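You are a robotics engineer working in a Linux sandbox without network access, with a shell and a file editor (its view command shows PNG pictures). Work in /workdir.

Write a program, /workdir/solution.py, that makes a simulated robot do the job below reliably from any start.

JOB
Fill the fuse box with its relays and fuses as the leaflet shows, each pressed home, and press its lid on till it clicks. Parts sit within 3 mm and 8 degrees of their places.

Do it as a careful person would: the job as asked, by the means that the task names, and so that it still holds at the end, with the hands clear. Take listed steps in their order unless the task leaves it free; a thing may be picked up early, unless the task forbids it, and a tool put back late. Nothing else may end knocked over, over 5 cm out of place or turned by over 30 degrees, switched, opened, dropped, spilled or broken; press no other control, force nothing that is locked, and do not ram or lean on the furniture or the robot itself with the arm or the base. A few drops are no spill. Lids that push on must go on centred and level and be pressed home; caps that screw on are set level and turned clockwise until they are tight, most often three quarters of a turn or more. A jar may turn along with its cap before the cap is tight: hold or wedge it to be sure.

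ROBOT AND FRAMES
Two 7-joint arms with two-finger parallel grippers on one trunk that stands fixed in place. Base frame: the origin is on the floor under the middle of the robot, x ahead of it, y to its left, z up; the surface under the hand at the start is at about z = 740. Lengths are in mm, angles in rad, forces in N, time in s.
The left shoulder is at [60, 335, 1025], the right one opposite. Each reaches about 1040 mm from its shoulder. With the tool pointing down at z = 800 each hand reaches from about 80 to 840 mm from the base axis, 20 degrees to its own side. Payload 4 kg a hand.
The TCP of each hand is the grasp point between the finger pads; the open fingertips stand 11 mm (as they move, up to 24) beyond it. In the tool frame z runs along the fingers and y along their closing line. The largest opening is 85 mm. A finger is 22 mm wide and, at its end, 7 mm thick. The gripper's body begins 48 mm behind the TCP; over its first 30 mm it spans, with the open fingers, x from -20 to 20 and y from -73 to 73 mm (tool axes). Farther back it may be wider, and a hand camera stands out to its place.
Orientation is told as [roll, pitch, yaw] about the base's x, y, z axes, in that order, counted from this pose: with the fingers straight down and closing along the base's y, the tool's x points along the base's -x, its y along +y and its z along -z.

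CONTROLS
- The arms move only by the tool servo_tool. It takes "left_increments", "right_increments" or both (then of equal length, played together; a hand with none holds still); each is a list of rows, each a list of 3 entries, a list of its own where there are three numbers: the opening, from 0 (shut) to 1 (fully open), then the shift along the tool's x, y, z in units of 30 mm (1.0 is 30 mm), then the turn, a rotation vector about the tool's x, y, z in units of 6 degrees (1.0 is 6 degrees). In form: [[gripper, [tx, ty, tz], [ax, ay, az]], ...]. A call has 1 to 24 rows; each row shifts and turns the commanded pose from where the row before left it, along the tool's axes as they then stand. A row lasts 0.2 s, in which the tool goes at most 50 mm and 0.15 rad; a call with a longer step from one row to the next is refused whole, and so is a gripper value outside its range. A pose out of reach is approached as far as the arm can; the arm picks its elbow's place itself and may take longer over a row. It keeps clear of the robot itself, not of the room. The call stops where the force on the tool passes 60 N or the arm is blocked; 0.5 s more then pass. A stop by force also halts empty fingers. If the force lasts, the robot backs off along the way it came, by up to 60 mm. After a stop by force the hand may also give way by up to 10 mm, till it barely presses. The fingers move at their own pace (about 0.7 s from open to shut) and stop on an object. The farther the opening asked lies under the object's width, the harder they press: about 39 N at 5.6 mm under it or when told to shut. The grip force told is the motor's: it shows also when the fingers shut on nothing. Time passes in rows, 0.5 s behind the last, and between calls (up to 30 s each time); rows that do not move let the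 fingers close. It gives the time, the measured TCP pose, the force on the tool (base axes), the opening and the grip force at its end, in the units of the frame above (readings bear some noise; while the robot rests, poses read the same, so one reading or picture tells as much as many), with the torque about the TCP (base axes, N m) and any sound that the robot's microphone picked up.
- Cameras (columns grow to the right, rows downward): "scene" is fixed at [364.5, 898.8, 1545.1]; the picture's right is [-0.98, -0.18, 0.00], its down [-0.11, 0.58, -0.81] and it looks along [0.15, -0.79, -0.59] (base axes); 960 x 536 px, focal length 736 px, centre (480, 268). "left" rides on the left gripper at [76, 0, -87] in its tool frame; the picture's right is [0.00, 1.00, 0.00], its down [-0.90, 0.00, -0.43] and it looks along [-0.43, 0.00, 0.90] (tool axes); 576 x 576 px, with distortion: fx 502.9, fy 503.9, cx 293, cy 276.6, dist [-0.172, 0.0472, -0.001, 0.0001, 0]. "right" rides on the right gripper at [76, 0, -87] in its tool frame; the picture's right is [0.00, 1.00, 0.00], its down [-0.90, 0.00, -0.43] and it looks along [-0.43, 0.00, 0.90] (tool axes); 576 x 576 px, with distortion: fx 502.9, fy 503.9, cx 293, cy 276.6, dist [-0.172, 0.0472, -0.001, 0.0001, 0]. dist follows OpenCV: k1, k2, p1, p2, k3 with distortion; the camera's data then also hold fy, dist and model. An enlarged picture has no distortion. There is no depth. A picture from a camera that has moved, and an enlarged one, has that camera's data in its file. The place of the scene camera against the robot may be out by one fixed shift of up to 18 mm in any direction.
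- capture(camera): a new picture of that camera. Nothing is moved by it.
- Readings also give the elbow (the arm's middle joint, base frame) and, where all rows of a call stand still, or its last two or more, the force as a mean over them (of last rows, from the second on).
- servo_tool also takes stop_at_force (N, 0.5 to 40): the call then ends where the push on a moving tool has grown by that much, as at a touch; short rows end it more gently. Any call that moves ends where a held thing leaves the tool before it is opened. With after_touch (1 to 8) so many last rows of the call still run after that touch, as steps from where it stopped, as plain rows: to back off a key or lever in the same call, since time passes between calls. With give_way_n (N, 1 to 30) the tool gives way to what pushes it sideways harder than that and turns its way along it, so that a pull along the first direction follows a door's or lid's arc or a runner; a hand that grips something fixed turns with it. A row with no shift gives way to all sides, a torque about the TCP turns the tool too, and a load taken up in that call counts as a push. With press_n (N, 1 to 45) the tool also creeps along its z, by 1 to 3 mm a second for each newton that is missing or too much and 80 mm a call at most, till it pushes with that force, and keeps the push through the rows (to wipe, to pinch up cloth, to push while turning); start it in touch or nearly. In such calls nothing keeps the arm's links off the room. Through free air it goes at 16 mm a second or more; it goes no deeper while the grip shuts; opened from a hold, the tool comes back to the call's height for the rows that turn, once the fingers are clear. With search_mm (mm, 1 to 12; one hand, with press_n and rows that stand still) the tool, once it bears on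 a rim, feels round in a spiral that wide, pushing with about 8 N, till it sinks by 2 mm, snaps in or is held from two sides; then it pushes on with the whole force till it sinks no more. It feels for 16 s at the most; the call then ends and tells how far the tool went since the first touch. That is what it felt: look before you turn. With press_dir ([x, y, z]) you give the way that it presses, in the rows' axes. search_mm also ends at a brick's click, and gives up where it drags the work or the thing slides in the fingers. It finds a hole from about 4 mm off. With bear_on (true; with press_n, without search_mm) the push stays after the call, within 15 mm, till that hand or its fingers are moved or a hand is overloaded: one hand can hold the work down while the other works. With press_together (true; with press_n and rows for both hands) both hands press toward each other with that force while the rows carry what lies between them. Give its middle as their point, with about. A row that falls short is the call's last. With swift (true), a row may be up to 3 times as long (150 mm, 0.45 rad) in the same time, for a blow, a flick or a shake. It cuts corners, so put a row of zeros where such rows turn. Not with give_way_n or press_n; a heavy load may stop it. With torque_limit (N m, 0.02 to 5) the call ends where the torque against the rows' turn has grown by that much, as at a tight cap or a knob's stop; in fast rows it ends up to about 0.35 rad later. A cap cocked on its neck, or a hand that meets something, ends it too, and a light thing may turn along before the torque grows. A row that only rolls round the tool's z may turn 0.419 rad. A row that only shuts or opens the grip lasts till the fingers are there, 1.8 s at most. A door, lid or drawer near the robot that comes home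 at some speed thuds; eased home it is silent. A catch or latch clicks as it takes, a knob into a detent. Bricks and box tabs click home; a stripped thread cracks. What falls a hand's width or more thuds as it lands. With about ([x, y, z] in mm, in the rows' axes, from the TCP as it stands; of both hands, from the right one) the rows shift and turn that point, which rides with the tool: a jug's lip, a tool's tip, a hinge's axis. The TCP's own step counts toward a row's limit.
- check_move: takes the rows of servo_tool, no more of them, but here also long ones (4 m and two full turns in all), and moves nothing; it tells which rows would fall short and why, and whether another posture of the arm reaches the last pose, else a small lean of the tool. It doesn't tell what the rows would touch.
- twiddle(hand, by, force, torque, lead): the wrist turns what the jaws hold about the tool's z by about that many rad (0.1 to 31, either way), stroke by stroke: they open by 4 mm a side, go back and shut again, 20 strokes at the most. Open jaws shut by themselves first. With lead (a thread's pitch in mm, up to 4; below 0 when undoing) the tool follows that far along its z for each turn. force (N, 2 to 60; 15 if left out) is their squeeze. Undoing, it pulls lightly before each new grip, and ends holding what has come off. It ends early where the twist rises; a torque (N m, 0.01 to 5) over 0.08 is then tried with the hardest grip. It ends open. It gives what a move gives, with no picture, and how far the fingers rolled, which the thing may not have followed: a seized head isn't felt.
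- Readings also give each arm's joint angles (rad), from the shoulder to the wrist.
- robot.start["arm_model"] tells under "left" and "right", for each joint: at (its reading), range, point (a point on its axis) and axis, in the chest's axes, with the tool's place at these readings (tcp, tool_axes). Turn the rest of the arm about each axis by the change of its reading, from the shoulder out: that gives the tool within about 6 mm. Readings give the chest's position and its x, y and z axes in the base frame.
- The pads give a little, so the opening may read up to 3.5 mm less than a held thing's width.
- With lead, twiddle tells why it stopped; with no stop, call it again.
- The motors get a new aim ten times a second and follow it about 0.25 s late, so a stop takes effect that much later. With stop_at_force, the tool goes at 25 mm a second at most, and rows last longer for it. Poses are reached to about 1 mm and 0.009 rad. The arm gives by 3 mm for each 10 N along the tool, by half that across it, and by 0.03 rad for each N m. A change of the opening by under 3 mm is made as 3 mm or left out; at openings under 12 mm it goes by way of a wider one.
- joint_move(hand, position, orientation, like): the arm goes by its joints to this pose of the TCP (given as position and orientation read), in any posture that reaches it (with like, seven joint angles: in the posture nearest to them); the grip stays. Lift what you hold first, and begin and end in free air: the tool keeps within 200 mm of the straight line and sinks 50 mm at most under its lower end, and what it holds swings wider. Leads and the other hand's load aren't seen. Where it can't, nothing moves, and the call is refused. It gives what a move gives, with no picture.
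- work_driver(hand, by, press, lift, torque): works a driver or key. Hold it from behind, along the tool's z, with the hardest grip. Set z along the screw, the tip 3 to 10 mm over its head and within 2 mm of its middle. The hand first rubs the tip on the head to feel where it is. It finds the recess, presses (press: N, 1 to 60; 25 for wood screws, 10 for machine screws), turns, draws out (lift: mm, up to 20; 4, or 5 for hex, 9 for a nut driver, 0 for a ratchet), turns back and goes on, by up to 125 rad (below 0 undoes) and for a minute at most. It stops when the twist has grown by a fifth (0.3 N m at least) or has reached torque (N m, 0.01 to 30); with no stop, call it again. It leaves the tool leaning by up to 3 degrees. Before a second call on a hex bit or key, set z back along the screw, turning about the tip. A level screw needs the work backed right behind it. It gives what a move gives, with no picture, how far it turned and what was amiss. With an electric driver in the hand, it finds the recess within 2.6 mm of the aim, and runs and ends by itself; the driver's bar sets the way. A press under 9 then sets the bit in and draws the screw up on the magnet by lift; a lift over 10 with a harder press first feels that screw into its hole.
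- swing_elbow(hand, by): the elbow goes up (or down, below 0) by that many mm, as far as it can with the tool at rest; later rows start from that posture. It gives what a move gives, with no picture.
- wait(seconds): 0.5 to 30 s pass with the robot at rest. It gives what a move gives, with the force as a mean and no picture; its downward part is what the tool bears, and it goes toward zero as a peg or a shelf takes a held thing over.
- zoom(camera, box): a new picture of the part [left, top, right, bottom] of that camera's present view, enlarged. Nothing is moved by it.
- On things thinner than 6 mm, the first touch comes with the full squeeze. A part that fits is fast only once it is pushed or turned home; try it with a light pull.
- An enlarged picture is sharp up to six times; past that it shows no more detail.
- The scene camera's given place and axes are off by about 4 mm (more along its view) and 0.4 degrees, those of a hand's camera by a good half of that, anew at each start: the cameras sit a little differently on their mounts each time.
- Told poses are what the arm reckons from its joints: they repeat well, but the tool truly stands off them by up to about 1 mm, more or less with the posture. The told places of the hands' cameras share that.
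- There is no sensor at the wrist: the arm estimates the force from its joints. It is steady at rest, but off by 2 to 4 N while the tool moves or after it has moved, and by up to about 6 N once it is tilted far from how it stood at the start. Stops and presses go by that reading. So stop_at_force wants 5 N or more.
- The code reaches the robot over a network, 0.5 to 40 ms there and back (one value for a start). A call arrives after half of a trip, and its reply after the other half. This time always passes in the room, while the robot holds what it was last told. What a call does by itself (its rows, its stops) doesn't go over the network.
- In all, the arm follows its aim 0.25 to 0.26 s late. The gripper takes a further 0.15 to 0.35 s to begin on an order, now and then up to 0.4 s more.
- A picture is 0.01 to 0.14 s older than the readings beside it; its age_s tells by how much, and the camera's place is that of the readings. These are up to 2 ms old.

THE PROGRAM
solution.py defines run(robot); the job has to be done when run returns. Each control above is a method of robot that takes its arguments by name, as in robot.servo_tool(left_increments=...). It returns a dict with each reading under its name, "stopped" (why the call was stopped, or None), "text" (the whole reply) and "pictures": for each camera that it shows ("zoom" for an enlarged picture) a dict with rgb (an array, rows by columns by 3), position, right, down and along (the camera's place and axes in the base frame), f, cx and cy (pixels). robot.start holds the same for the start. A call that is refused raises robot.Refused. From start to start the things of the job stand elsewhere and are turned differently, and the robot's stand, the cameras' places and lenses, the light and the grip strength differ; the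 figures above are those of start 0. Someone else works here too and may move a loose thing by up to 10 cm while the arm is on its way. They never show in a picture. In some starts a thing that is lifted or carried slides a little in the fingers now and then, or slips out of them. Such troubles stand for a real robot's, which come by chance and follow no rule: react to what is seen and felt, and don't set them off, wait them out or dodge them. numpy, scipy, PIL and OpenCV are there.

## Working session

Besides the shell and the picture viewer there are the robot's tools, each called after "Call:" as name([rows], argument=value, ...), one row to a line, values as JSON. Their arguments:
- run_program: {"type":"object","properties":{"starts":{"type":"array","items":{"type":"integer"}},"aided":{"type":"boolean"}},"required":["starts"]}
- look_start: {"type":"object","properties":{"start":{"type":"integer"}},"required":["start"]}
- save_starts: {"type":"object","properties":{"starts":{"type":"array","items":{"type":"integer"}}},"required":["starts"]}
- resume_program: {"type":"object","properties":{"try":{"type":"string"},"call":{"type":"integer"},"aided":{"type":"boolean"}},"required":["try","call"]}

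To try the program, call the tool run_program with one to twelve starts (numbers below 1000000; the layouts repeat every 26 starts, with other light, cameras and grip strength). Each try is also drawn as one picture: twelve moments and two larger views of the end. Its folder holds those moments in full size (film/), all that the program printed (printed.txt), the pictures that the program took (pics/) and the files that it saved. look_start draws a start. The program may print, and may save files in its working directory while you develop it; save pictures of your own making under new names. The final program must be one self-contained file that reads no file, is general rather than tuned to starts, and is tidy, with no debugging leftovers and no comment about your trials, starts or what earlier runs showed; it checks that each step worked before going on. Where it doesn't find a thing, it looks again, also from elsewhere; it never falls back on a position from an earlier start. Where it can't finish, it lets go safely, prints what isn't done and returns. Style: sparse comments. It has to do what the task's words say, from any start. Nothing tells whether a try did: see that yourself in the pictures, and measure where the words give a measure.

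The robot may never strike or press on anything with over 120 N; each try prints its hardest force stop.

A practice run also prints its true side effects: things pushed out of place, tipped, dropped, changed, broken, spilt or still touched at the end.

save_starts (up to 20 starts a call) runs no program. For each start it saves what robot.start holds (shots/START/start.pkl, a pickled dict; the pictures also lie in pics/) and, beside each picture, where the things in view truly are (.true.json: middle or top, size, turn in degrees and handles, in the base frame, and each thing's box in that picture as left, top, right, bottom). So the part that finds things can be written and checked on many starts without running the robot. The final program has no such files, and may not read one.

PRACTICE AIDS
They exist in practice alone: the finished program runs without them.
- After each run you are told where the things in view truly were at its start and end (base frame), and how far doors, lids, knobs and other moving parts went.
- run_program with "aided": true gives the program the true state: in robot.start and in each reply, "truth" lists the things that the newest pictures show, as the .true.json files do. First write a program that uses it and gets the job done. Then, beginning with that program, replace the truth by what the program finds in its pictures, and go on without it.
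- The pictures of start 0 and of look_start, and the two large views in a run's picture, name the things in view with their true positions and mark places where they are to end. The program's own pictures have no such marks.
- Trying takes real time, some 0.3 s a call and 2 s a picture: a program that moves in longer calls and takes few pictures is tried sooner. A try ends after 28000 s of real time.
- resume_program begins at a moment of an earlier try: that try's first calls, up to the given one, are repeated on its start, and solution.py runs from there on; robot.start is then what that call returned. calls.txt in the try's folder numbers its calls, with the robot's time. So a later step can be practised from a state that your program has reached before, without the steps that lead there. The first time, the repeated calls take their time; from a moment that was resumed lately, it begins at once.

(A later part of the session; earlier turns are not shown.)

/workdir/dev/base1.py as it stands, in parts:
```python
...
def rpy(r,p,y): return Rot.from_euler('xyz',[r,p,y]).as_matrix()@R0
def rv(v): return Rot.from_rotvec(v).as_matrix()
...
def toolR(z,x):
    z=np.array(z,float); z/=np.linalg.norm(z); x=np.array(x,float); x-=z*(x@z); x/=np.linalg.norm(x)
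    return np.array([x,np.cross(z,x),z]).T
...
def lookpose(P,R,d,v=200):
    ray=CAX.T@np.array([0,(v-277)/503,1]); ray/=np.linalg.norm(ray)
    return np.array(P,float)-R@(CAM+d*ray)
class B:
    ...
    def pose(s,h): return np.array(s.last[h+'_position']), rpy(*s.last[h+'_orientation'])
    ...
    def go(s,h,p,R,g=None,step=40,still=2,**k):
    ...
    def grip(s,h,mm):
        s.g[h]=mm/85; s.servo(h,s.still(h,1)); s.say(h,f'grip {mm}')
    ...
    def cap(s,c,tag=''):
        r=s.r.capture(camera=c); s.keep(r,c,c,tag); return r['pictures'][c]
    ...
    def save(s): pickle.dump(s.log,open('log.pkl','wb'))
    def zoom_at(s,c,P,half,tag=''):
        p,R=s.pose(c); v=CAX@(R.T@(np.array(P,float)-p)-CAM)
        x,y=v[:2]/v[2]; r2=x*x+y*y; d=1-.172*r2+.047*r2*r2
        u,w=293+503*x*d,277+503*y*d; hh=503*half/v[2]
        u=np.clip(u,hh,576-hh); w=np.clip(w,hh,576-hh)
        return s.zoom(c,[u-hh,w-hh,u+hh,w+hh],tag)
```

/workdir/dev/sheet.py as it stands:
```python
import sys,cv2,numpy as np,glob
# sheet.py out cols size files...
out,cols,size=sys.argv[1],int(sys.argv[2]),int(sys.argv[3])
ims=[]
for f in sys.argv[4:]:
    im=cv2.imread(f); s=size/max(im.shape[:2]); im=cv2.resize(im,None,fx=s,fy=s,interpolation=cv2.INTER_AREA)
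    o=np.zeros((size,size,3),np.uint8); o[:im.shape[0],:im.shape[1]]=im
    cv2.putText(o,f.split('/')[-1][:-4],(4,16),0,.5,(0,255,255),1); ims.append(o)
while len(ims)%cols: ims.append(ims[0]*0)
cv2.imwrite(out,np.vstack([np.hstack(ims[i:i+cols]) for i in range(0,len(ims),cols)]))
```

Call:
resume_program(try="011_start0", call=51)

```text
start 0: the program ran to its end; ended at 85 s after 24 calls; force stops 0; side effects: none; picture: runs/012_start0/film.png
truly, at the start (base frame, mm): black cube relay middle [742.0, -131.0, 754.0], turned 63.0 degrees; green cube relay middle [737.0, 131.0, 754.0], turned -18.0 degrees; black cube relay middle [717.0, -45.0, 762.0], turned 9.0 degrees; grey cube relay middle [663.0, 78.0, 772.0], turned -90.0 degrees; blue slim relay middle [738.0, -226.0, 748.0], turned 87.0 degrees; brown slim relay middle [711.0, 21.0, 756.0], turned 9.0 degrees; large orange fuse middle [604.0, 58.0, 765.0], turned -90.0 degrees; large red fuse middle [496.0, 154.0, 752.0], turned 34.0 degrees; large green fuse middle [600.0, 177.0, 749.0], turned 114.0 degrees; small red fuse middle [590.0, -59.0, 751.0], turned -79.0 degrees; small blue fuse middle [506.0, 93.0, 751.0], turned -137.0 degrees; small yellow fuse middle [519.0, -58.0, 751.0], turned -31.0 degrees; small white fuse middle [541.0, 187.0, 743.0], turned 141.0 degrees; small red fuse middle [482.0, -138.0, 743.0], turned -96.0 degrees; small purple fuse middle [450.0, -9.0, 743.0], turned 81.0 degrees; small blue fuse middle [486.0, -112.0, 746.0], turned 140.0 degrees
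truly, at the end (base frame, mm): black cube relay middle [742.0, -131.0, 754.0], turned 63.0 degrees; green cube relay middle [737.0, 131.0, 754.0], turned -18.0 degrees; black cube relay middle [717.0, -45.0, 762.0], turned 9.0 degrees; grey cube relay middle [663.0, 78.0, 772.0], turned -90.0 degrees; blue slim relay middle [738.0, -226.0, 748.0], turned 87.0 degrees; brown slim relay middle [711.0, 21.0, 756.0], turned 9.0 degrees; large orange fuse middle [604.0, 58.0, 765.0], turned -90.0 degrees; large red fuse middle [496.0, 154.0, 752.0], turned 34.0 degrees; large green fuse middle [600.0, 177.0, 749.0], turned 114.0 degrees; small blue fuse middle [506.0, 93.0, 751.0], turned -137.0 degrees; small yellow fuse middle [519.0, -58.0, 751.0], turned -31.0 degrees; small white fuse middle [541.0, 187.0, 743.0], turned 141.0 degrees; small red fuse middle [482.0, -138.0, 743.0], turned -96.0 degrees; small purple fuse middle [561.0, -240.0, 784.0], turned 90.0 degrees; small blue fuse middle [486.0, -112.0, 746.0], turned 140.0 degrees; fuse box lid middle [618.0, -437.0, 775.0], turned -95.0 degrees
ht t 65.1 at [ 560.7 -239.6  818.6] err [0.8 0.1 5.2] [-0. -3.  0.] q7 2.257 w 5.3 36.4 F [0.9, -0.2, 10.4] 
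 right t 66.2 at [ 560.8 -239.5  818.1] err [0.9 0.2 5.9] [-0. -3.  0.] q7 2.255 w 5.3 36.6 F [0.3, -0.2, 11.7] 
 right t 67.4 at [ 560.8 -239.7  817.7] err [0.9 0.  6.7] [-2. -5. -0.] q7 2.255 w 5.3 36.5 F [-0.4, -0.3, 13.6] 
 right t 68.5 at [ 560.7 -239.5  815.7] err [0.8 0.2 5.9] [-2. -5. -0.] q7 2.253 w 5.3 36.3 F [-0.8, -1.5, 12.2] 
 right t 69.6 at [ 560.6 -239.5  815.5] err [0.7 0.2 6.9] [-2. -7. -0.] q7 2.251 w 5.3 36.5 F [-1.3, -1.8, 14.6] 
 right t 70.7 at [ 560.4 -239.5  815.3] err [0.5 0.2 7.9] [-2. -7. -0.] q7 2.25 w 5.3 36.6 F [-2.0, -2.0, 16.4] 
 right t 71.8 at [ 560.4 -239.4  815.2] err [0.5 0.3 9. ] [-2. -5. -0.] q7 2.251 w 5.3 36.1 F [-4.2, -2.5, 19.0] 
 right t 73.0 at [ 560.4 -239.6  815.2] err [ 0.5  0.1 10.2] [-3. -5.  2.] q7 2.251 w 5.3 36.3 F [-4.8, -2.8, 20.7] 
 right t 74.1 at [ 560.6 -239.6  812.9] err [0.7 0.1 9.1] [-2. -2. -0.] q7 2.251 w 5.3 36.1 F [-3.6, -1.2, 18.3] {'heard': 'snap'}
 right t 75.2 at [ 560.6 -239.6  812.9] err [ 0.7  0.1 10.3] [-3. -2. -0.] q7 2.253 w 5.3 36.5 F [-4.7, -1.5, 20.7] 
 right t 76.3 at [ 560.6 -239.6  812.9] err [ 0.7  0.1 11.5] [-2. -5. -0.] q7 2.25 w 5.3 35.9 F [-3.6, -1.4, 22.0] 
 right t 77.4 at [ 560.6 -239.5  812.8] err [ 0.7  0.2 12.6] [-2. -5. -0.] q7 2.25 w 5.3 36.3 F [-3.9, -1.6, 23.9] 
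 right t 78.6 at [ 560.6 -239.5  812.8] err [ 0.7  0.2 13.8] [-3. -5. -0.] q7 2.25 w 5.3 36.0 F [-4.5, -1.8, 25.7] 
 right t 79.7 at [ 560.8 -239.2  812.6] err [ 0.9  0.5 14.8] [-3. -7. -0.] q7 2.248 w 5.3 35.9 F [-5.3, -2.0, 29.0] 
 right t 80.8 at [ 560.9 -239.1  812.4] err [ 1.   0.6 15.8] [-3. -9.  2.] q7 2.248 w 5.3 36.2 F [-5.8, -2.3, 30.7] 
 right t 81.9 at [ 561.3 -239.1  811.7] err [ 1.4  0.6 16.3] [-3. -9. -0.] q7 2.246 w 5.3 36.6 F [-5.8, -3.0, 31.4] 
_force: 36.6
right_joint angles: [-0.356, 0.991, -1.004, 1.583, 0.929, 1.094, 2.246]
right_elbow: [384.0, -460.1, 1260.0]
right joints allow a turn about the tool's z of: [6.283, -0.873]
chest position: [-0.7, 0.2, 1024.8]
chest axes: [[1.0, 0.0, 0.0007], [0.0, 1.0, -0.0002], [-0.0007, 0.0002, 1.0]]
 right t 83.1 at [ 561.5 -239.2  812.1] err [ 0.2 -0.1  0.4] [0. 0. 0.] q7 2.257 w 5.3 36.4 F [1.1, -0.3, 2.3] 
grip 12 right t 84.0 at [ 561.5 -239.3  812.1] err [ 0.2 -0.2  0.4] [0. 0. 0.] q7 2.257 w 12.1 0.1 F [1.3, -0.4, 1.3] 
 right t 85.3 at [ 561.8 -238.9  852.8] err [0.3 0.4 0.7] [-0. -2. -0.] q7 2.288 w 12.1 0.0 F [-1.1, 0.0, -0.6]
```

```bash
cd /workdir && d=$(ls -d runs/* | tail -1); echo $d; head -8 $d/printed.txt; python3 dev/sheet.py view/a.png 2 480 $(ls $d/pics/*.png | grep -v /000| tail -2)
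```

```text
runs/012_start0
 right t 61.8 at [ 560.6 -239.8  820.2] err [ 0.7 -0.1  3.2] [-0. -3.  0.] q7 2.258 w 5.3 36.0 F [2.2, 0.3, 6.5] 
 right t 62.9 at [ 560.9 -239.7  819.3] err [1.  0.  3.5] [-0. -3.  0.] q7 2.257 w 5.3 36.5 F [1.7, 0.1, 7.2] 
 right t 64.0 at [ 561.  -239.7  818.8] err [1.1 0.  4.2] [-0. -3.  0.] q7 2.257 w 5.3 36.2 F [1.1, -0.1, 8.9] 
 right t 65.1 at [ 560.7 -239.6  818.6] err [0.8 0.1 5.2] [-0. -3.  0.] q7 2.257 w 5.3 36.4 F [0.9, -0.2, 10.4] 
 right t 66.2 at [ 560.8 -239.5  818.1] err [0.9 0.2 5.9] [-0. -3.  0.] q7 2.255 w 5.3 36.6 F [0.3, -0.2, 11.7] 
 right t 67.4 at [ 560.8 -239.7  817.7] err [0.9 0.  6.7] [-2. -5. -0.] q7 2.255 w 5.3 36.5 F [-0.4, -0.3, 13.6] 
 right t 68.5 at [ 560.7 -239.5  815.7] err [0.8 0.2 5.9] [-2. -5. -0.] q7 2.253 w 5.3 36.3 F [-0.8, -1.5, 12.2] 
 right t 69.6 at [ 560.6 -239.5  815.5] err [0.7 0.2 6.9] [-2. -7. -0.] q7 2.251 w 5.3 36.5 F [-1.3, -1.8, 14.6] 
```

View /workdir/view/a.png

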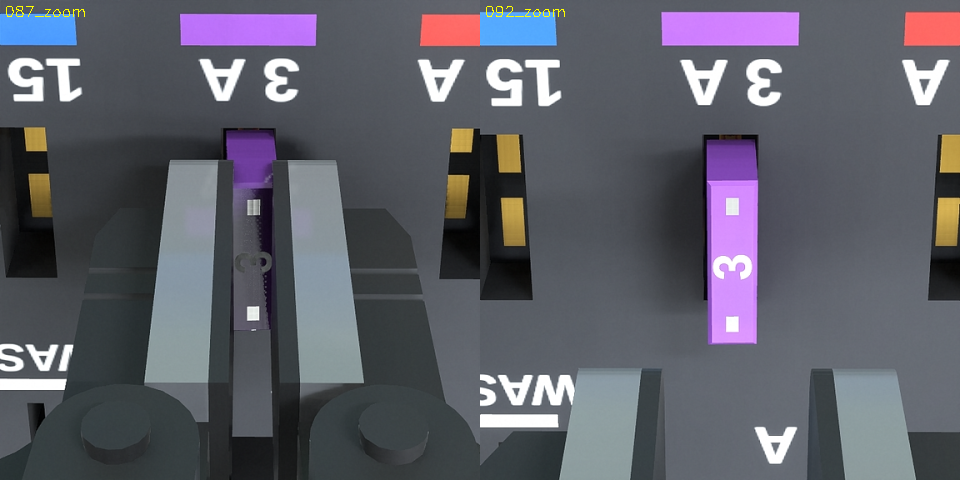

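```bash
cd /workdir; ls; ls dev runs view; cat dev/base1.py; cat dev/ba0.py; cat dev/sheet.py
```

```text
dev
pics
runs
shots
solution.py
start0
tools_sheet.py
view
dev:
ba0.py
base0.py
base1.py
e1.py
e2.py
e3.py
e4.py
e5.py
e6.py
e7.py
obs0.pkl
sheet.py
sol0.pkl

runs:
002_start1
004_start0
005_start0
006_start0
007_start0
008_start0
009_start0
010_start0
011_start0
012_start0

view:
a.png
b.png
c.png
hands0.png
hands1.png
leaf.png
sheet0.png
sheet1.png
sheet2.png
import numpy as np, cv2, pickle, time
from scipy.spatial.transform import Rotation as Rot
R0=np.diag([-1.,1,-1])
def rpy(r,p,y): return Rot.from_euler('xyz',[r,p,y]).as_matrix()@R0
def rv(v): return Rot.from_rotvec(v).as_matrix()
def tip(w): return 24-57.15+np.sqrt(57.15**2-(w/2-5.5)**2)
def toolR(z,x):
    z=np.array(z,float); z/=np.linalg.norm(z); x=np.array(x,float); x-=z*(x@z); x/=np.linalg.norm(x)
    return np.array([x,np.cross(z,x),z]).T
CAM=np.array([76,0,-87.]); CAX=np.array([[0,1,0],[-.9028,0,-.4301],[-.4301,0,.9028]])
def lookpose(P,R,d,v=200):
    ray=CAX.T@np.array([0,(v-277)/503,1]); ray/=np.linalg.norm(ray)
    return np.array(P,float)-R@(CAM+d*ray)
class B:
    def __init__(s,robot,g=None):
        s.r=robot; s.last=robot.start; s.log=[]
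        if 'left_width' not in s.last: s.last=robot.wait(seconds=.5)
        s.g={h:min(1,s.last[h+'_width']/85) if s.last[h+'_grip_force']<5 else 0 for h in('left','right')}
        s.cmd={h:s.pose(h) for h in s.g}
    def pose(s,h): return np.array(s.last[h+'_position']), rpy(*s.last[h+'_orientation'])
    def extra(s):
        return {k:v for k,v in s.last.items() if k not in('truth','pictures','text','time','chest position','chest axes','stopped') and not k.startswith(('left_','right_')) and 'joints allow' not in k and v is not None}
    def say(s,h,t=''):
        q,Q=s.pose(h); p,R=s.cmd[h]
        print(t,h,'t',s.last['time'],'at',q,'err',np.round(q-p,1),np.round(Rot.from_matrix(Q@R.T).as_rotvec()*1000),'q7',s.last[h+'_joint angles'][6],'w',s.last[h+'_width'],s.last[h+'_grip_force'],'F',s.last[h+'_ft_force'],s.extra() or '')
    def servo(s,h,rows,**k):
        for i in range(0,len(rows),24):
            s.last=s.r.servo_tool(**{h+'_increments':rows[i:i+24]},**k)
            if s.last['stopped']: break
        if s.last['stopped'] or 'press_n' in k: s.cmd[h]=s.pose(h)
    def still(s,h,n): return [[float(s.g[h]),[0,0,0],[0,0,0]]]*n
    def go(s,h,p,R,g=None,step=40,still=2,**k):
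        p0,Ra=s.cmd[h]; p=np.array(p,float)
        if g is not None: s.g[h]=g/85
        ax=np.cross(Ra[:,2],R[:,2]); sn=np.linalg.norm(ax); tv=ax/sn*np.arctan2(sn,Ra[:,2]@R[:,2]) if sn>1e-6 else np.zeros(3)
        M=(rv(tv)@Ra).T@R; roll=np.arctan2(M[1,0],M[0,0])
        q7=s.last[h+'_joint angles'][6]; sg=1 if h=='left' else -1
        if abs(q7+sg*roll)>3.2 and abs(roll)>.3: roll-=2*np.pi*np.sign(roll)
        n=int(max(1,np.ceil(np.linalg.norm(p-p0)/step),np.ceil(np.hypot(np.linalg.norm(tv),roll)/0.14)))
        Rs=[rv(tv*i/n)@Ra@rv([0,0,roll*i/n]) for i in range(n+1)]
        rows=[[float(s.g[h]),(Rs[i].T@(p-p0)/n/30).tolist(),(Rot.from_matrix(Rs[i].T@Rs[i+1]).as_rotvec()/np.radians(6)).tolist()] for i in range(n)]
        s.cmd[h]=(p,R); s.servo(h,rows+s.still(h,still),**k); s.say(h)
    def grip(s,h,mm):
        s.g[h]=mm/85; s.servo(h,s.still(h,1)); s.say(h,f'grip {mm}')
    def press(s,h,n,rows=5,**k):
        s.servo(h,s.still(h,rows),press_n=n,**k); s.say(h,f'press {n}')
    def cap(s,c,tag=''):
        r=s.r.capture(camera=c); s.keep(r,c,c,tag); return r['pictures'][c]
    def zoom(s,c,box,tag=''):
        r=s.r.zoom(camera=c,box=[float(b) for b in box]); s.keep(r,c,'zoom',tag); return r['pictures']['zoom']
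    def keep(s,r,c,k,tag):
        s.log.append(dict(tag=tag,cam=c,kind=k,pic=r['pictures'][k],truth=r.get('truth'),**{a:b for a,b in s.last.items() if a.startswith(('left_','right_'))}))
    def save(s): pickle.dump(s.log,open('log.pkl','wb'))
    def zoom_at(s,c,P,half,tag=''):
        p,R=s.pose(c); v=CAX@(R.T@(np.array(P,float)-p)-CAM)
        x,y=v[:2]/v[2]; r2=x*x+y*y; d=1-.172*r2+.047*r2*r2
        u,w=293+503*x*d,277+503*y*d; hh=503*half/v[2]
        u=np.clip(u,hh,576-hh); w=np.clip(w,hh,576-hh)
        return s.zoom(c,[u-hh,w-hh,u+hh,w+hh],tag)
import pickle,numpy as np,sys,cv2
sys.path.insert(0,'dev')
from base0 import *
from scipy.optimize import least_squares
np.set_printoptions(precision=4,suppress=True,linewidth=200)
L=pickle.load(open('runs/007_start0/log.pkl','rb'))
def proj(p,P,d=np.zeros(6)):
    A=np.array([p['right'],p['down'],p['along']])
    v=((P-p['position'])@A.T-d[:3])@Rot.from_rotvec(d[3:]).as_matrix()
    x,y=v[...,0]/v[...,2],v[...,1]/v[...,2]
    if 'dist' in p:
        k1,k2,p1,p2,k3=p['dist']; r=x*x+y*y; s=1+k1*r+k2*r*r
        x,y=x*s+2*p1*x*y+p2*(r+2*x*x),y*s+p1*(r+2*y*y)+2*p2*x*y
    return np.stack([p['cx']+p['f']*x-.5,p['cy']+p.get('fy',p['f'])*y-.5],-1)
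S=5
xs=np.arange(530,680,1/S); ys=np.arange(-295,-85,1/S)
def ortho(p,z,d=np.zeros(6)):
    X,Y=np.meshgrid(xs,ys,indexing='ij'); uv=proj(p,np.stack([X,Y,X*0+z],-1),d).astype(np.float32)
    return cv2.remap(p['rgb'],uv[...,0],uv[...,1],cv2.INTER_CUBIC)
if __name__=='__main__':
  for l in []:
    h=l['cam']; p=l['pic']; R=rpy(*l[h+'_orientation'])
    print(h,R.T@(p['position']-l[h+'_position']),R.T@p['along'],R.T@p['right'])
  z=788
  ims=[ortho(l['pic'],z) for l in L]
  g=[cv2.GaussianBlur(np.clip(i.max(2).astype(np.float32)-90,0,90),(0,0),2) for i in ims]
  ref=14
  obs=[]
  pts=[(x,y) for x in (546,553,583,589,617,623) for y in np.arange(-270,-105,12)]
  pts=[q for q in pts if min(cv2.cornerMinEigenVal(g[ref],31)[int((q[0]-530)*S),int((q[1]+295)*S)],9)>2]
  print(len(pts))
  for k,l in enumerate(L):
    for j,(x,y) in enumerate(pts):
        i0,j0=int(round((x-530)*S)),int(round((y+295)*S))
        uv=proj(l['pic'],np.array([x,y,z]))
        if uv.min()<40 or uv.max()>536: continue
        T=g[ref][i0-25:i0+26,j0-30:j0+31]; W=g[k][i0-50:i0+51,j0-55:j0+56]
        c=cv2.matchTemplate(W,T,cv2.TM_CCOEFF_NORMED); a,b=np.unravel_index(c.argmax(),c.shape)
        if c.max()<.85 or min(a,b)==0 or max(a,b)==50: continue
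        da=.5*(c[a-1,b]-c[a+1,b])/(c[a-1,b]-2*c[a,b]+c[a+1,b]); db=.5*(c[a,b-1]-c[a,b+1])/(c[a,b-1]-2*c[a,b]+c[a,b+1])
        obs.append((k,j,*proj(l['pic'],np.array([x+(a+da-25)/S,y+(b+db-25)/S,z]))))
  obs=np.array(obs); print(len(obs))
  pickle.dump((obs,pts),open('dev/obs0.pkl','wb'))
  pts=np.array(pts,float)
  for mode in('zoom','all'):
   use=[k for k in range(len(L)) if mode=='all' or k%2]
   def res(v,pr=False):
    P=np.c_[pts+v[15:15+2*len(pts)].reshape(-1,2),np.full(len(pts),z+v[12])]; out=[]
    for k in use:
        o=obs[obs[:,0]==k]; p=L[k]['pic']; d=v[:6] if L[k]['cam']=='right' else v[6:12]
        e=(proj(p,P[o[:,1].astype(int)],d*[1,1,1,.001,.001,.001])-o[:,2:]+(v[13:15] if k%2==0 else 0))/p['f']*240
        out.append(e.ravel())
        if pr: print(k,L[k]['cam'],len(o),e.mean(0),e.std(0))
    return np.concatenate(out+[v[:12]*.01,v[13:]*.001])
   r=least_squares(res,np.zeros(15+2*len(pts)),loss='soft_l1',f_scale=.3)
   print(mode,r.x[:15]); res(r.x,True)
  pickle.dump(r.x,open('dev/sol0.pkl','wb'))
import sys,cv2,numpy as np,glob
# sheet.py out cols size files...
out,cols,size=sys.argv[1],int(sys.argv[2]),int(sys.argv[3])
ims=[]
for f in sys.argv[4:]:
    im=cv2.imread(f); s=size/max(im.shape[:2]); im=cv2.resize(im,None,fx=s,fy=s,interpolation=cv2.INTER_AREA)
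    o=np.zeros((size,size,3),np.uint8); o[:im.shape[0],:im.shape[1]]=im
    cv2.putText(o,f.split('/')[-1][:-4],(4,16),0,.5,(0,255,255),1); ims.append(o)
while len(ims)%cols: ims.append(ims[0]*0)
cv2.imwrite(out,np.vstack([np.hstack(ims[i:i+cols]) for i in range(0,len(ims),cols)]))
```

View /workdir/start0/pics/000_scene.png

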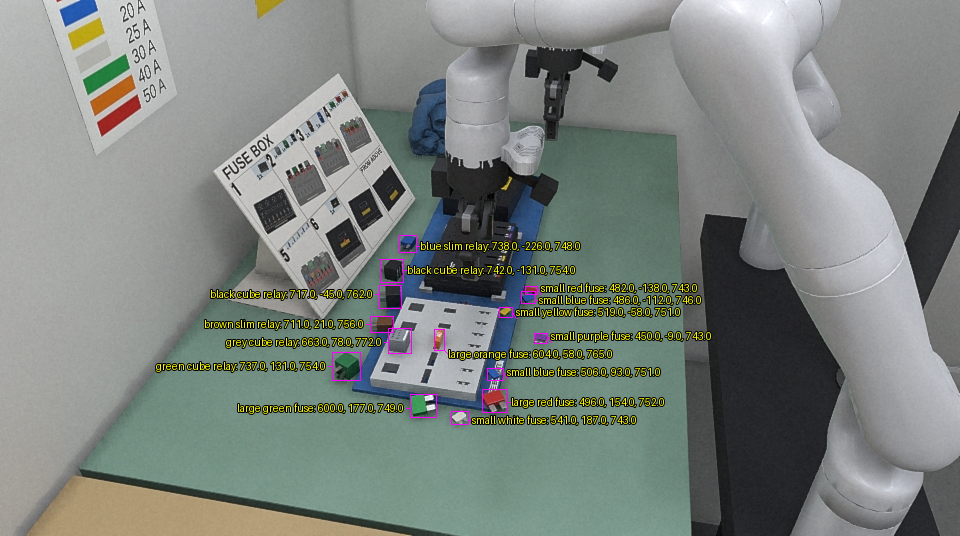

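```bash
cd /workdir; ls runs/006_start0/pics | head -80; python dev/sheet.py view/a.png 4 480 $(ls runs/006_start0/pics/*.png | sed -n 4,15p); cat shots/0/pics/000_scene.true.json | head -60
```

```text
000_left.json
000_left.png
000_right.json
000_right.png
000_scene.json
000_scene.png
002_right.json
002_right.png
003_zoom.json
003_zoom.png
004_zoom.json
004_zoom.png
005_zoom.json
005_zoom.png
006_zoom.json
006_zoom.png
007_zoom.json
007_zoom.png
010_right.json
010_right.png
012_left.json
012_left.png
013_zoom.json
013_zoom.png
014_zoom.json
014_zoom.png
015_zoom.json
015_zoom.png
016_zoom.json
016_zoom.png
017_zoom.json
017_zoom.png
019_left.json
019_left.png
020_zoom.json
020_zoom.png
021_zoom.json
021_zoom.png
022_zoom.json
022_zoom.png
{"time_s": 0.0, "things": [{"name": "black cube relay", "centre": [742.0, -131.0, 754.0], "size": [28.0, 28.0, 36.0], "yaw": 63.0, "tilt": 90, "foot_top_z": [740.0, 768.0], "box": [380, 259, 403, 282]}, {"name": "green cube relay", "centre": [737.0, 131.0, 754.0], "size": [28.0, 28.0, 36.0], "yaw": -18.0, "tilt": 90, "foot_top_z": [740.0, 768.0], "box": [332, 352, 360, 380]}, {"name": "black cube relay", "centre": [717.0, -45.0, 762.0], "size": [28.0, 28.0, 36.0], "yaw": 9.0, "tilt": 90, "foot_top_z": [748.0, 776.0], "box": [379, 285, 401, 308]}, {"name": "grey cube relay", "centre": [663.0, 78.0, 772.0], "size": [28.0, 28.0, 36.0], "yaw": -90.0, "tilt": 0, "foot_top_z": [754.0, 790.0], "box": [388, 328, 411, 353]}, {"name": "blue slim relay", "centre": [738.0, -226.0, 748.0], "size": [15.0, 23.0, 36.0], "yaw": 87.0, "tilt": 90, "foot_top_z": [740.0, 755.0], "box": [399, 235, 416, 252]}, {"name": "brown slim relay", "centre": [711.0, 21.0, 756.0], "size": [15.0, 23.0, 36.0], "yaw": 9.0, "tilt": 90, "foot_top_z": [748.0, 763.0], "box":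 [370, 316, 393, 332]}, {"name": "large orange fuse", "centre": [604.0, 58.0, 765.0], "size": [29.0, 9.0, 34.0], "yaw": -90.0, "tilt": 3, "foot_top_z": [748.0, 782.0], "box": [434, 329, 444, 350]}, {"name": "large red fuse", "centre": [496.0, 154.0, 752.0], "size": [29.0, 9.0, 34.0], "yaw": 34.0, "tilt": 90, "foot_top_z": [748.0, 757.0], "box": [482, 389, 507, 412]}, {"name": "large green fuse", "centre": [600.0, 177.0, 749.0], "size": [29.0, 9.0, 34.0], "yaw": 114.0, "tilt": 96, "foot_top_z": [740.0, 759.0], "box": [410, 394, 436, 417]}, {"name": "small red fuse", "centre": [590.0, -59.0, 751.0], "size": [5.0, 19.0, 19.0], "yaw": -79.0, "tilt": 90, "foot_top_z": [748.0, 753.0]}, {"name": "small blue fuse", "centre": [506.0, 93.0, 751.0], "size": [5.0, 19.0, 19.0], "yaw": -137.0, "tilt": 90, "foot_top_z": [748.0, 753.0], "box": [487, 368, 503, 380]}, {"name": "small yellow fuse", "centre": [519.0, -58.0, 751.0], "size": [5.0, 19.0, 19.0], "yaw": -31.0, "tilt": 90, "foot_top_z": [748.0, 753.0], "box": [499, 307, 512, 317]}, {"name": "small white fuse", "centre": [541.0, 187.0, 743.0], "size": [5.0, 19.0, 19.0], "yaw": 141.0, "tilt": 90, "foot_top_z": [740.0, 745.0], "box": [451, 411, 468, 424]}, {"name": "small red fuse", "centre": [482.0, -138.0, 743.0], "size": [5.0, 19.0, 19.0], "yaw": -96.0, "tilt": 90, "foot_top_z": [740.0, 745.0], "box": [525, 286, 537, 294]}, {"name": "small purple fuse", "centre": [450.0, -9.0, 743.0], "size": [5.0, 19.0, 19.0], "yaw": 81.0, "tilt": 90, "foot_top_z": [740.0, 745.0], "box": [534, 333, 547, 343]}, {"name": "small blue fuse", "centre": [486.0, -112.0, 746.0], "size": [5.0, 19.0, 19.0], "yaw": 140.0, "tilt": 115, "foot_top_z": [740.0, 752.0], "box": [521, 291, 535, 303]}]}
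```

View /workdir/view/a.png

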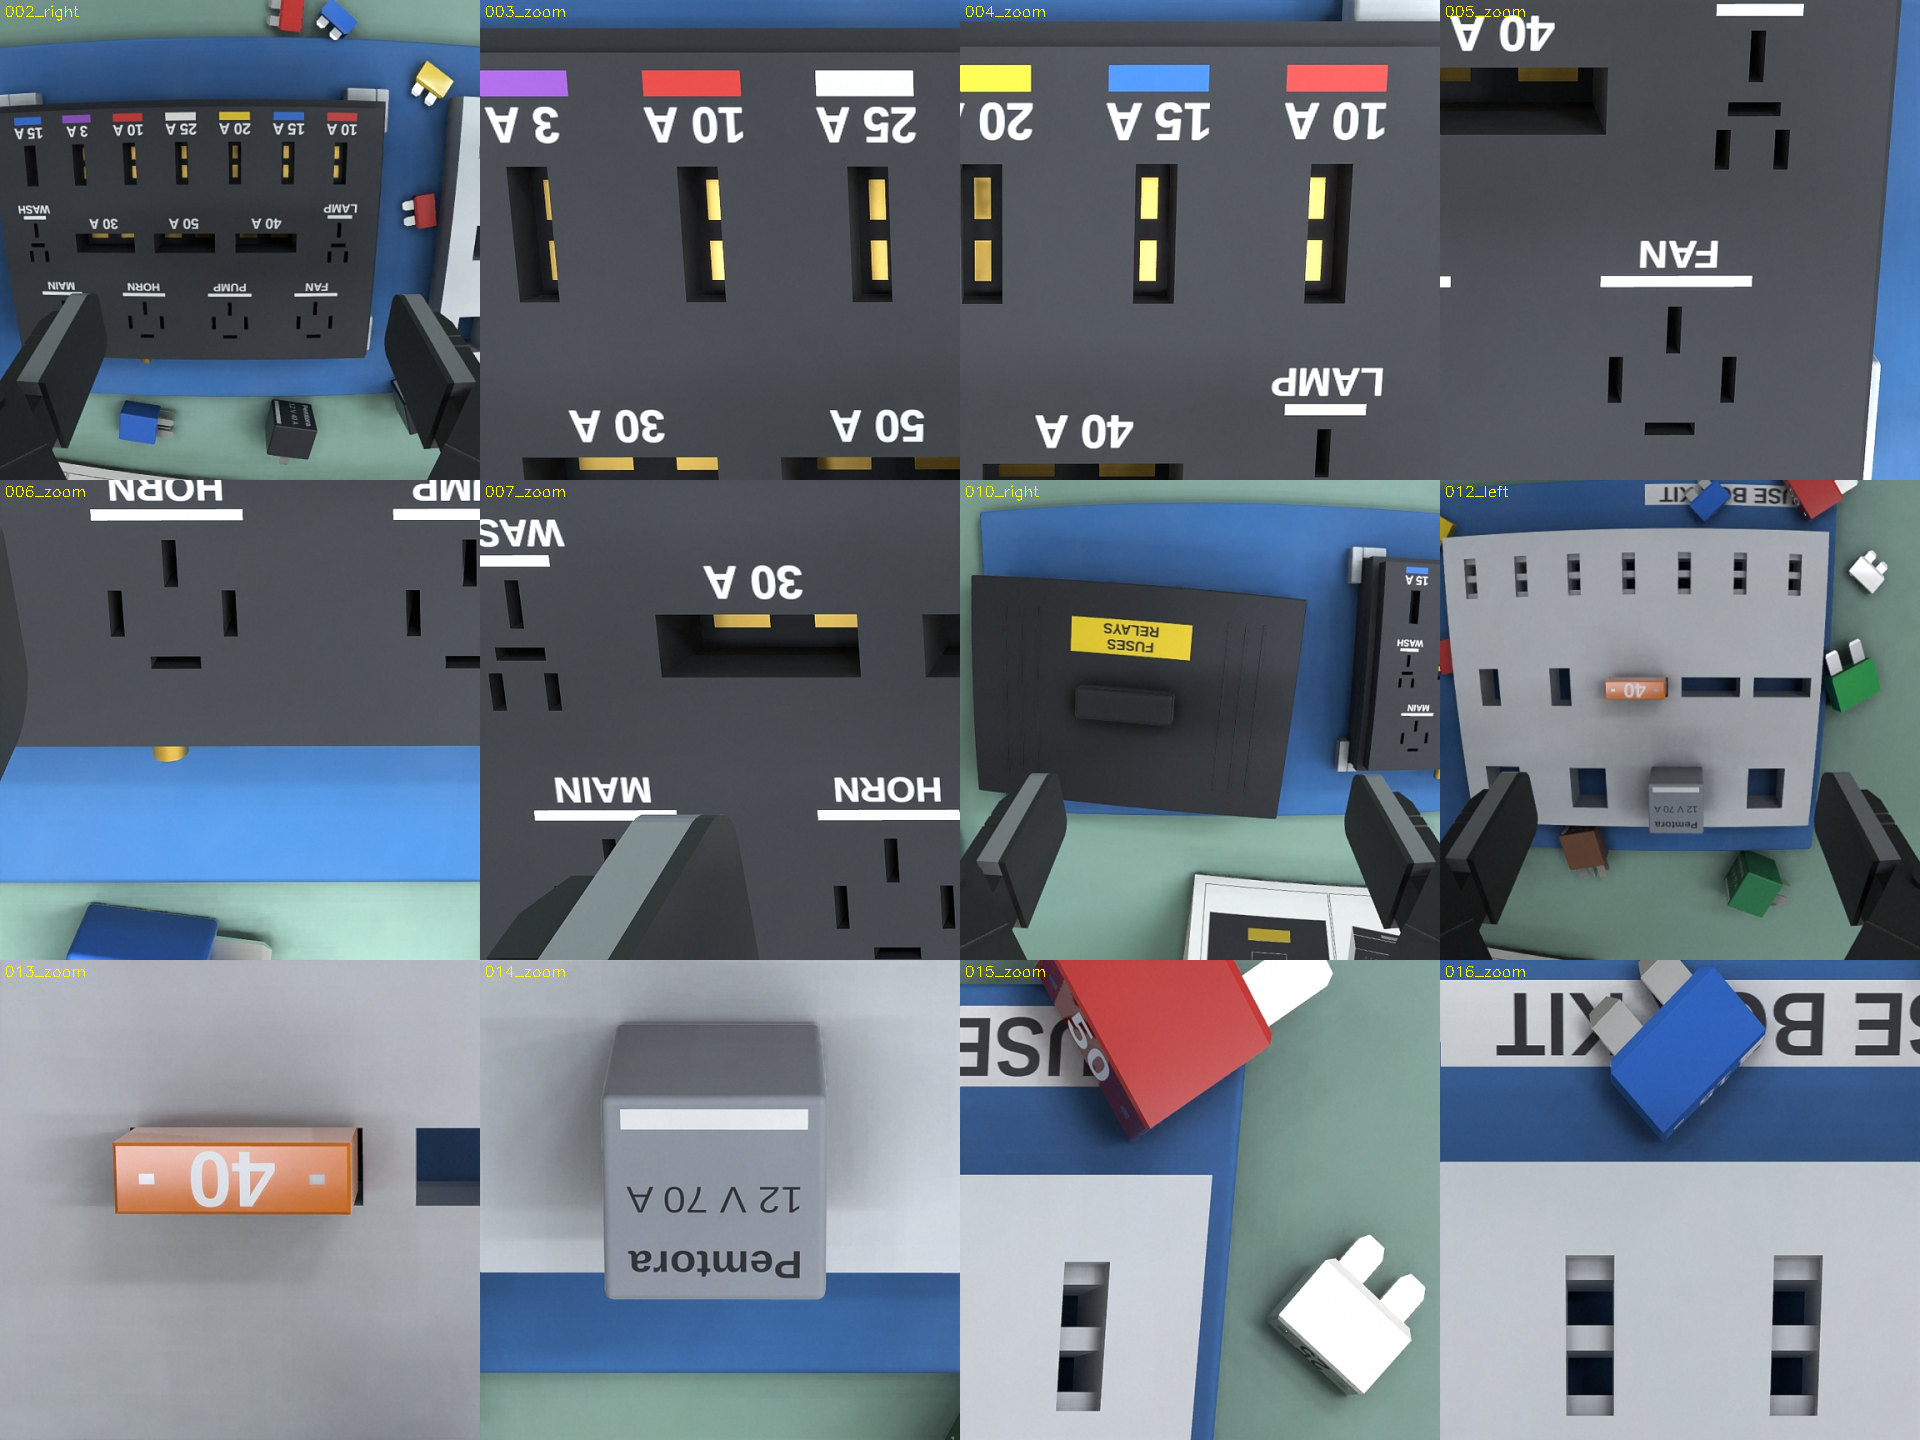

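```bash
cd /workdir; cat > dev/e8.py <<'E'
def run(robot):
    b=B(robot); h='right'
    b.go('left',[430,260,960],rpy(0,0,0))
    # tool closing along x, leaning toward -y
    R=rv([np.radians(10),0,0])@rpy(0,0,-np.pi/2)
    print(R)
    head=np.array([663,78,790.])
    p=head+[0,0,-13]-R[:,2]*23.5
    b.go(h,p+[0,0,70],R,g=44)
    b.cap(h,'pre'); b.zoom_at(h,head,35,'pre')
    b.go(h,p,R,step=20,stop_at_force=15)
    b.grip(h,0)
    b.go(h,p+[0,0,60],R,step=20)
    b.cap(h,'held'); b.zoom_at(h,head+[0,0,45],30,'held')
    b.go(h,[430,-40,900],R)
    c=np.array([430,-40,900.])+(head-p)+[0,0,-22]
    for z,x in (((0,-.9,-.43),(0,-.43,.9)),((0,-1,-.15),(0,0,1)),((-.5,-.8,-.3),(0,0,1)),((.6,-.8,-.3),(0,0,1))):
        Q=toolR(z,x)
        try:
            b.go('left',lookpose(c,Q,230),Q); b.cap('left','inhand'); b.zoom_at('left',c,30,'inhand')
        except robot.Refused as e: print(e)
    b.go('left',[430,200,960],rpy(0,0,0))
    T=np.array([642.2,-255.3,784+25.])+(p-head)
    b.go(h,T+[0,0,60],R)
    b.go(h,T+[0,0,16],R)
    b.cap(h,'above'); b.zoom_at(h,[642,-255,795],35,'above')
    print('T',T)
    for d in ((0,0),(1,0),(2,0),(-1,0),(-2,0),(0,1),(0,2),(0,-1),(0,-2)):
        b.go(h,T+[d[0],d[1],14],R,still=1)
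        b.go(h,T+[d[0],d[1],5],R,step=1.5,stop_at_force=5,still=0)
        print('   ==',d,b.pose(h)[0]-T)
        b.go(h,b.pose(h)[0]*[1,1,0]+[0,0,T[2]+18],R,still=0)
    b.save()
E
cat dev/base1.py dev/e8.py > solution.py
```

```text
(no output)
```

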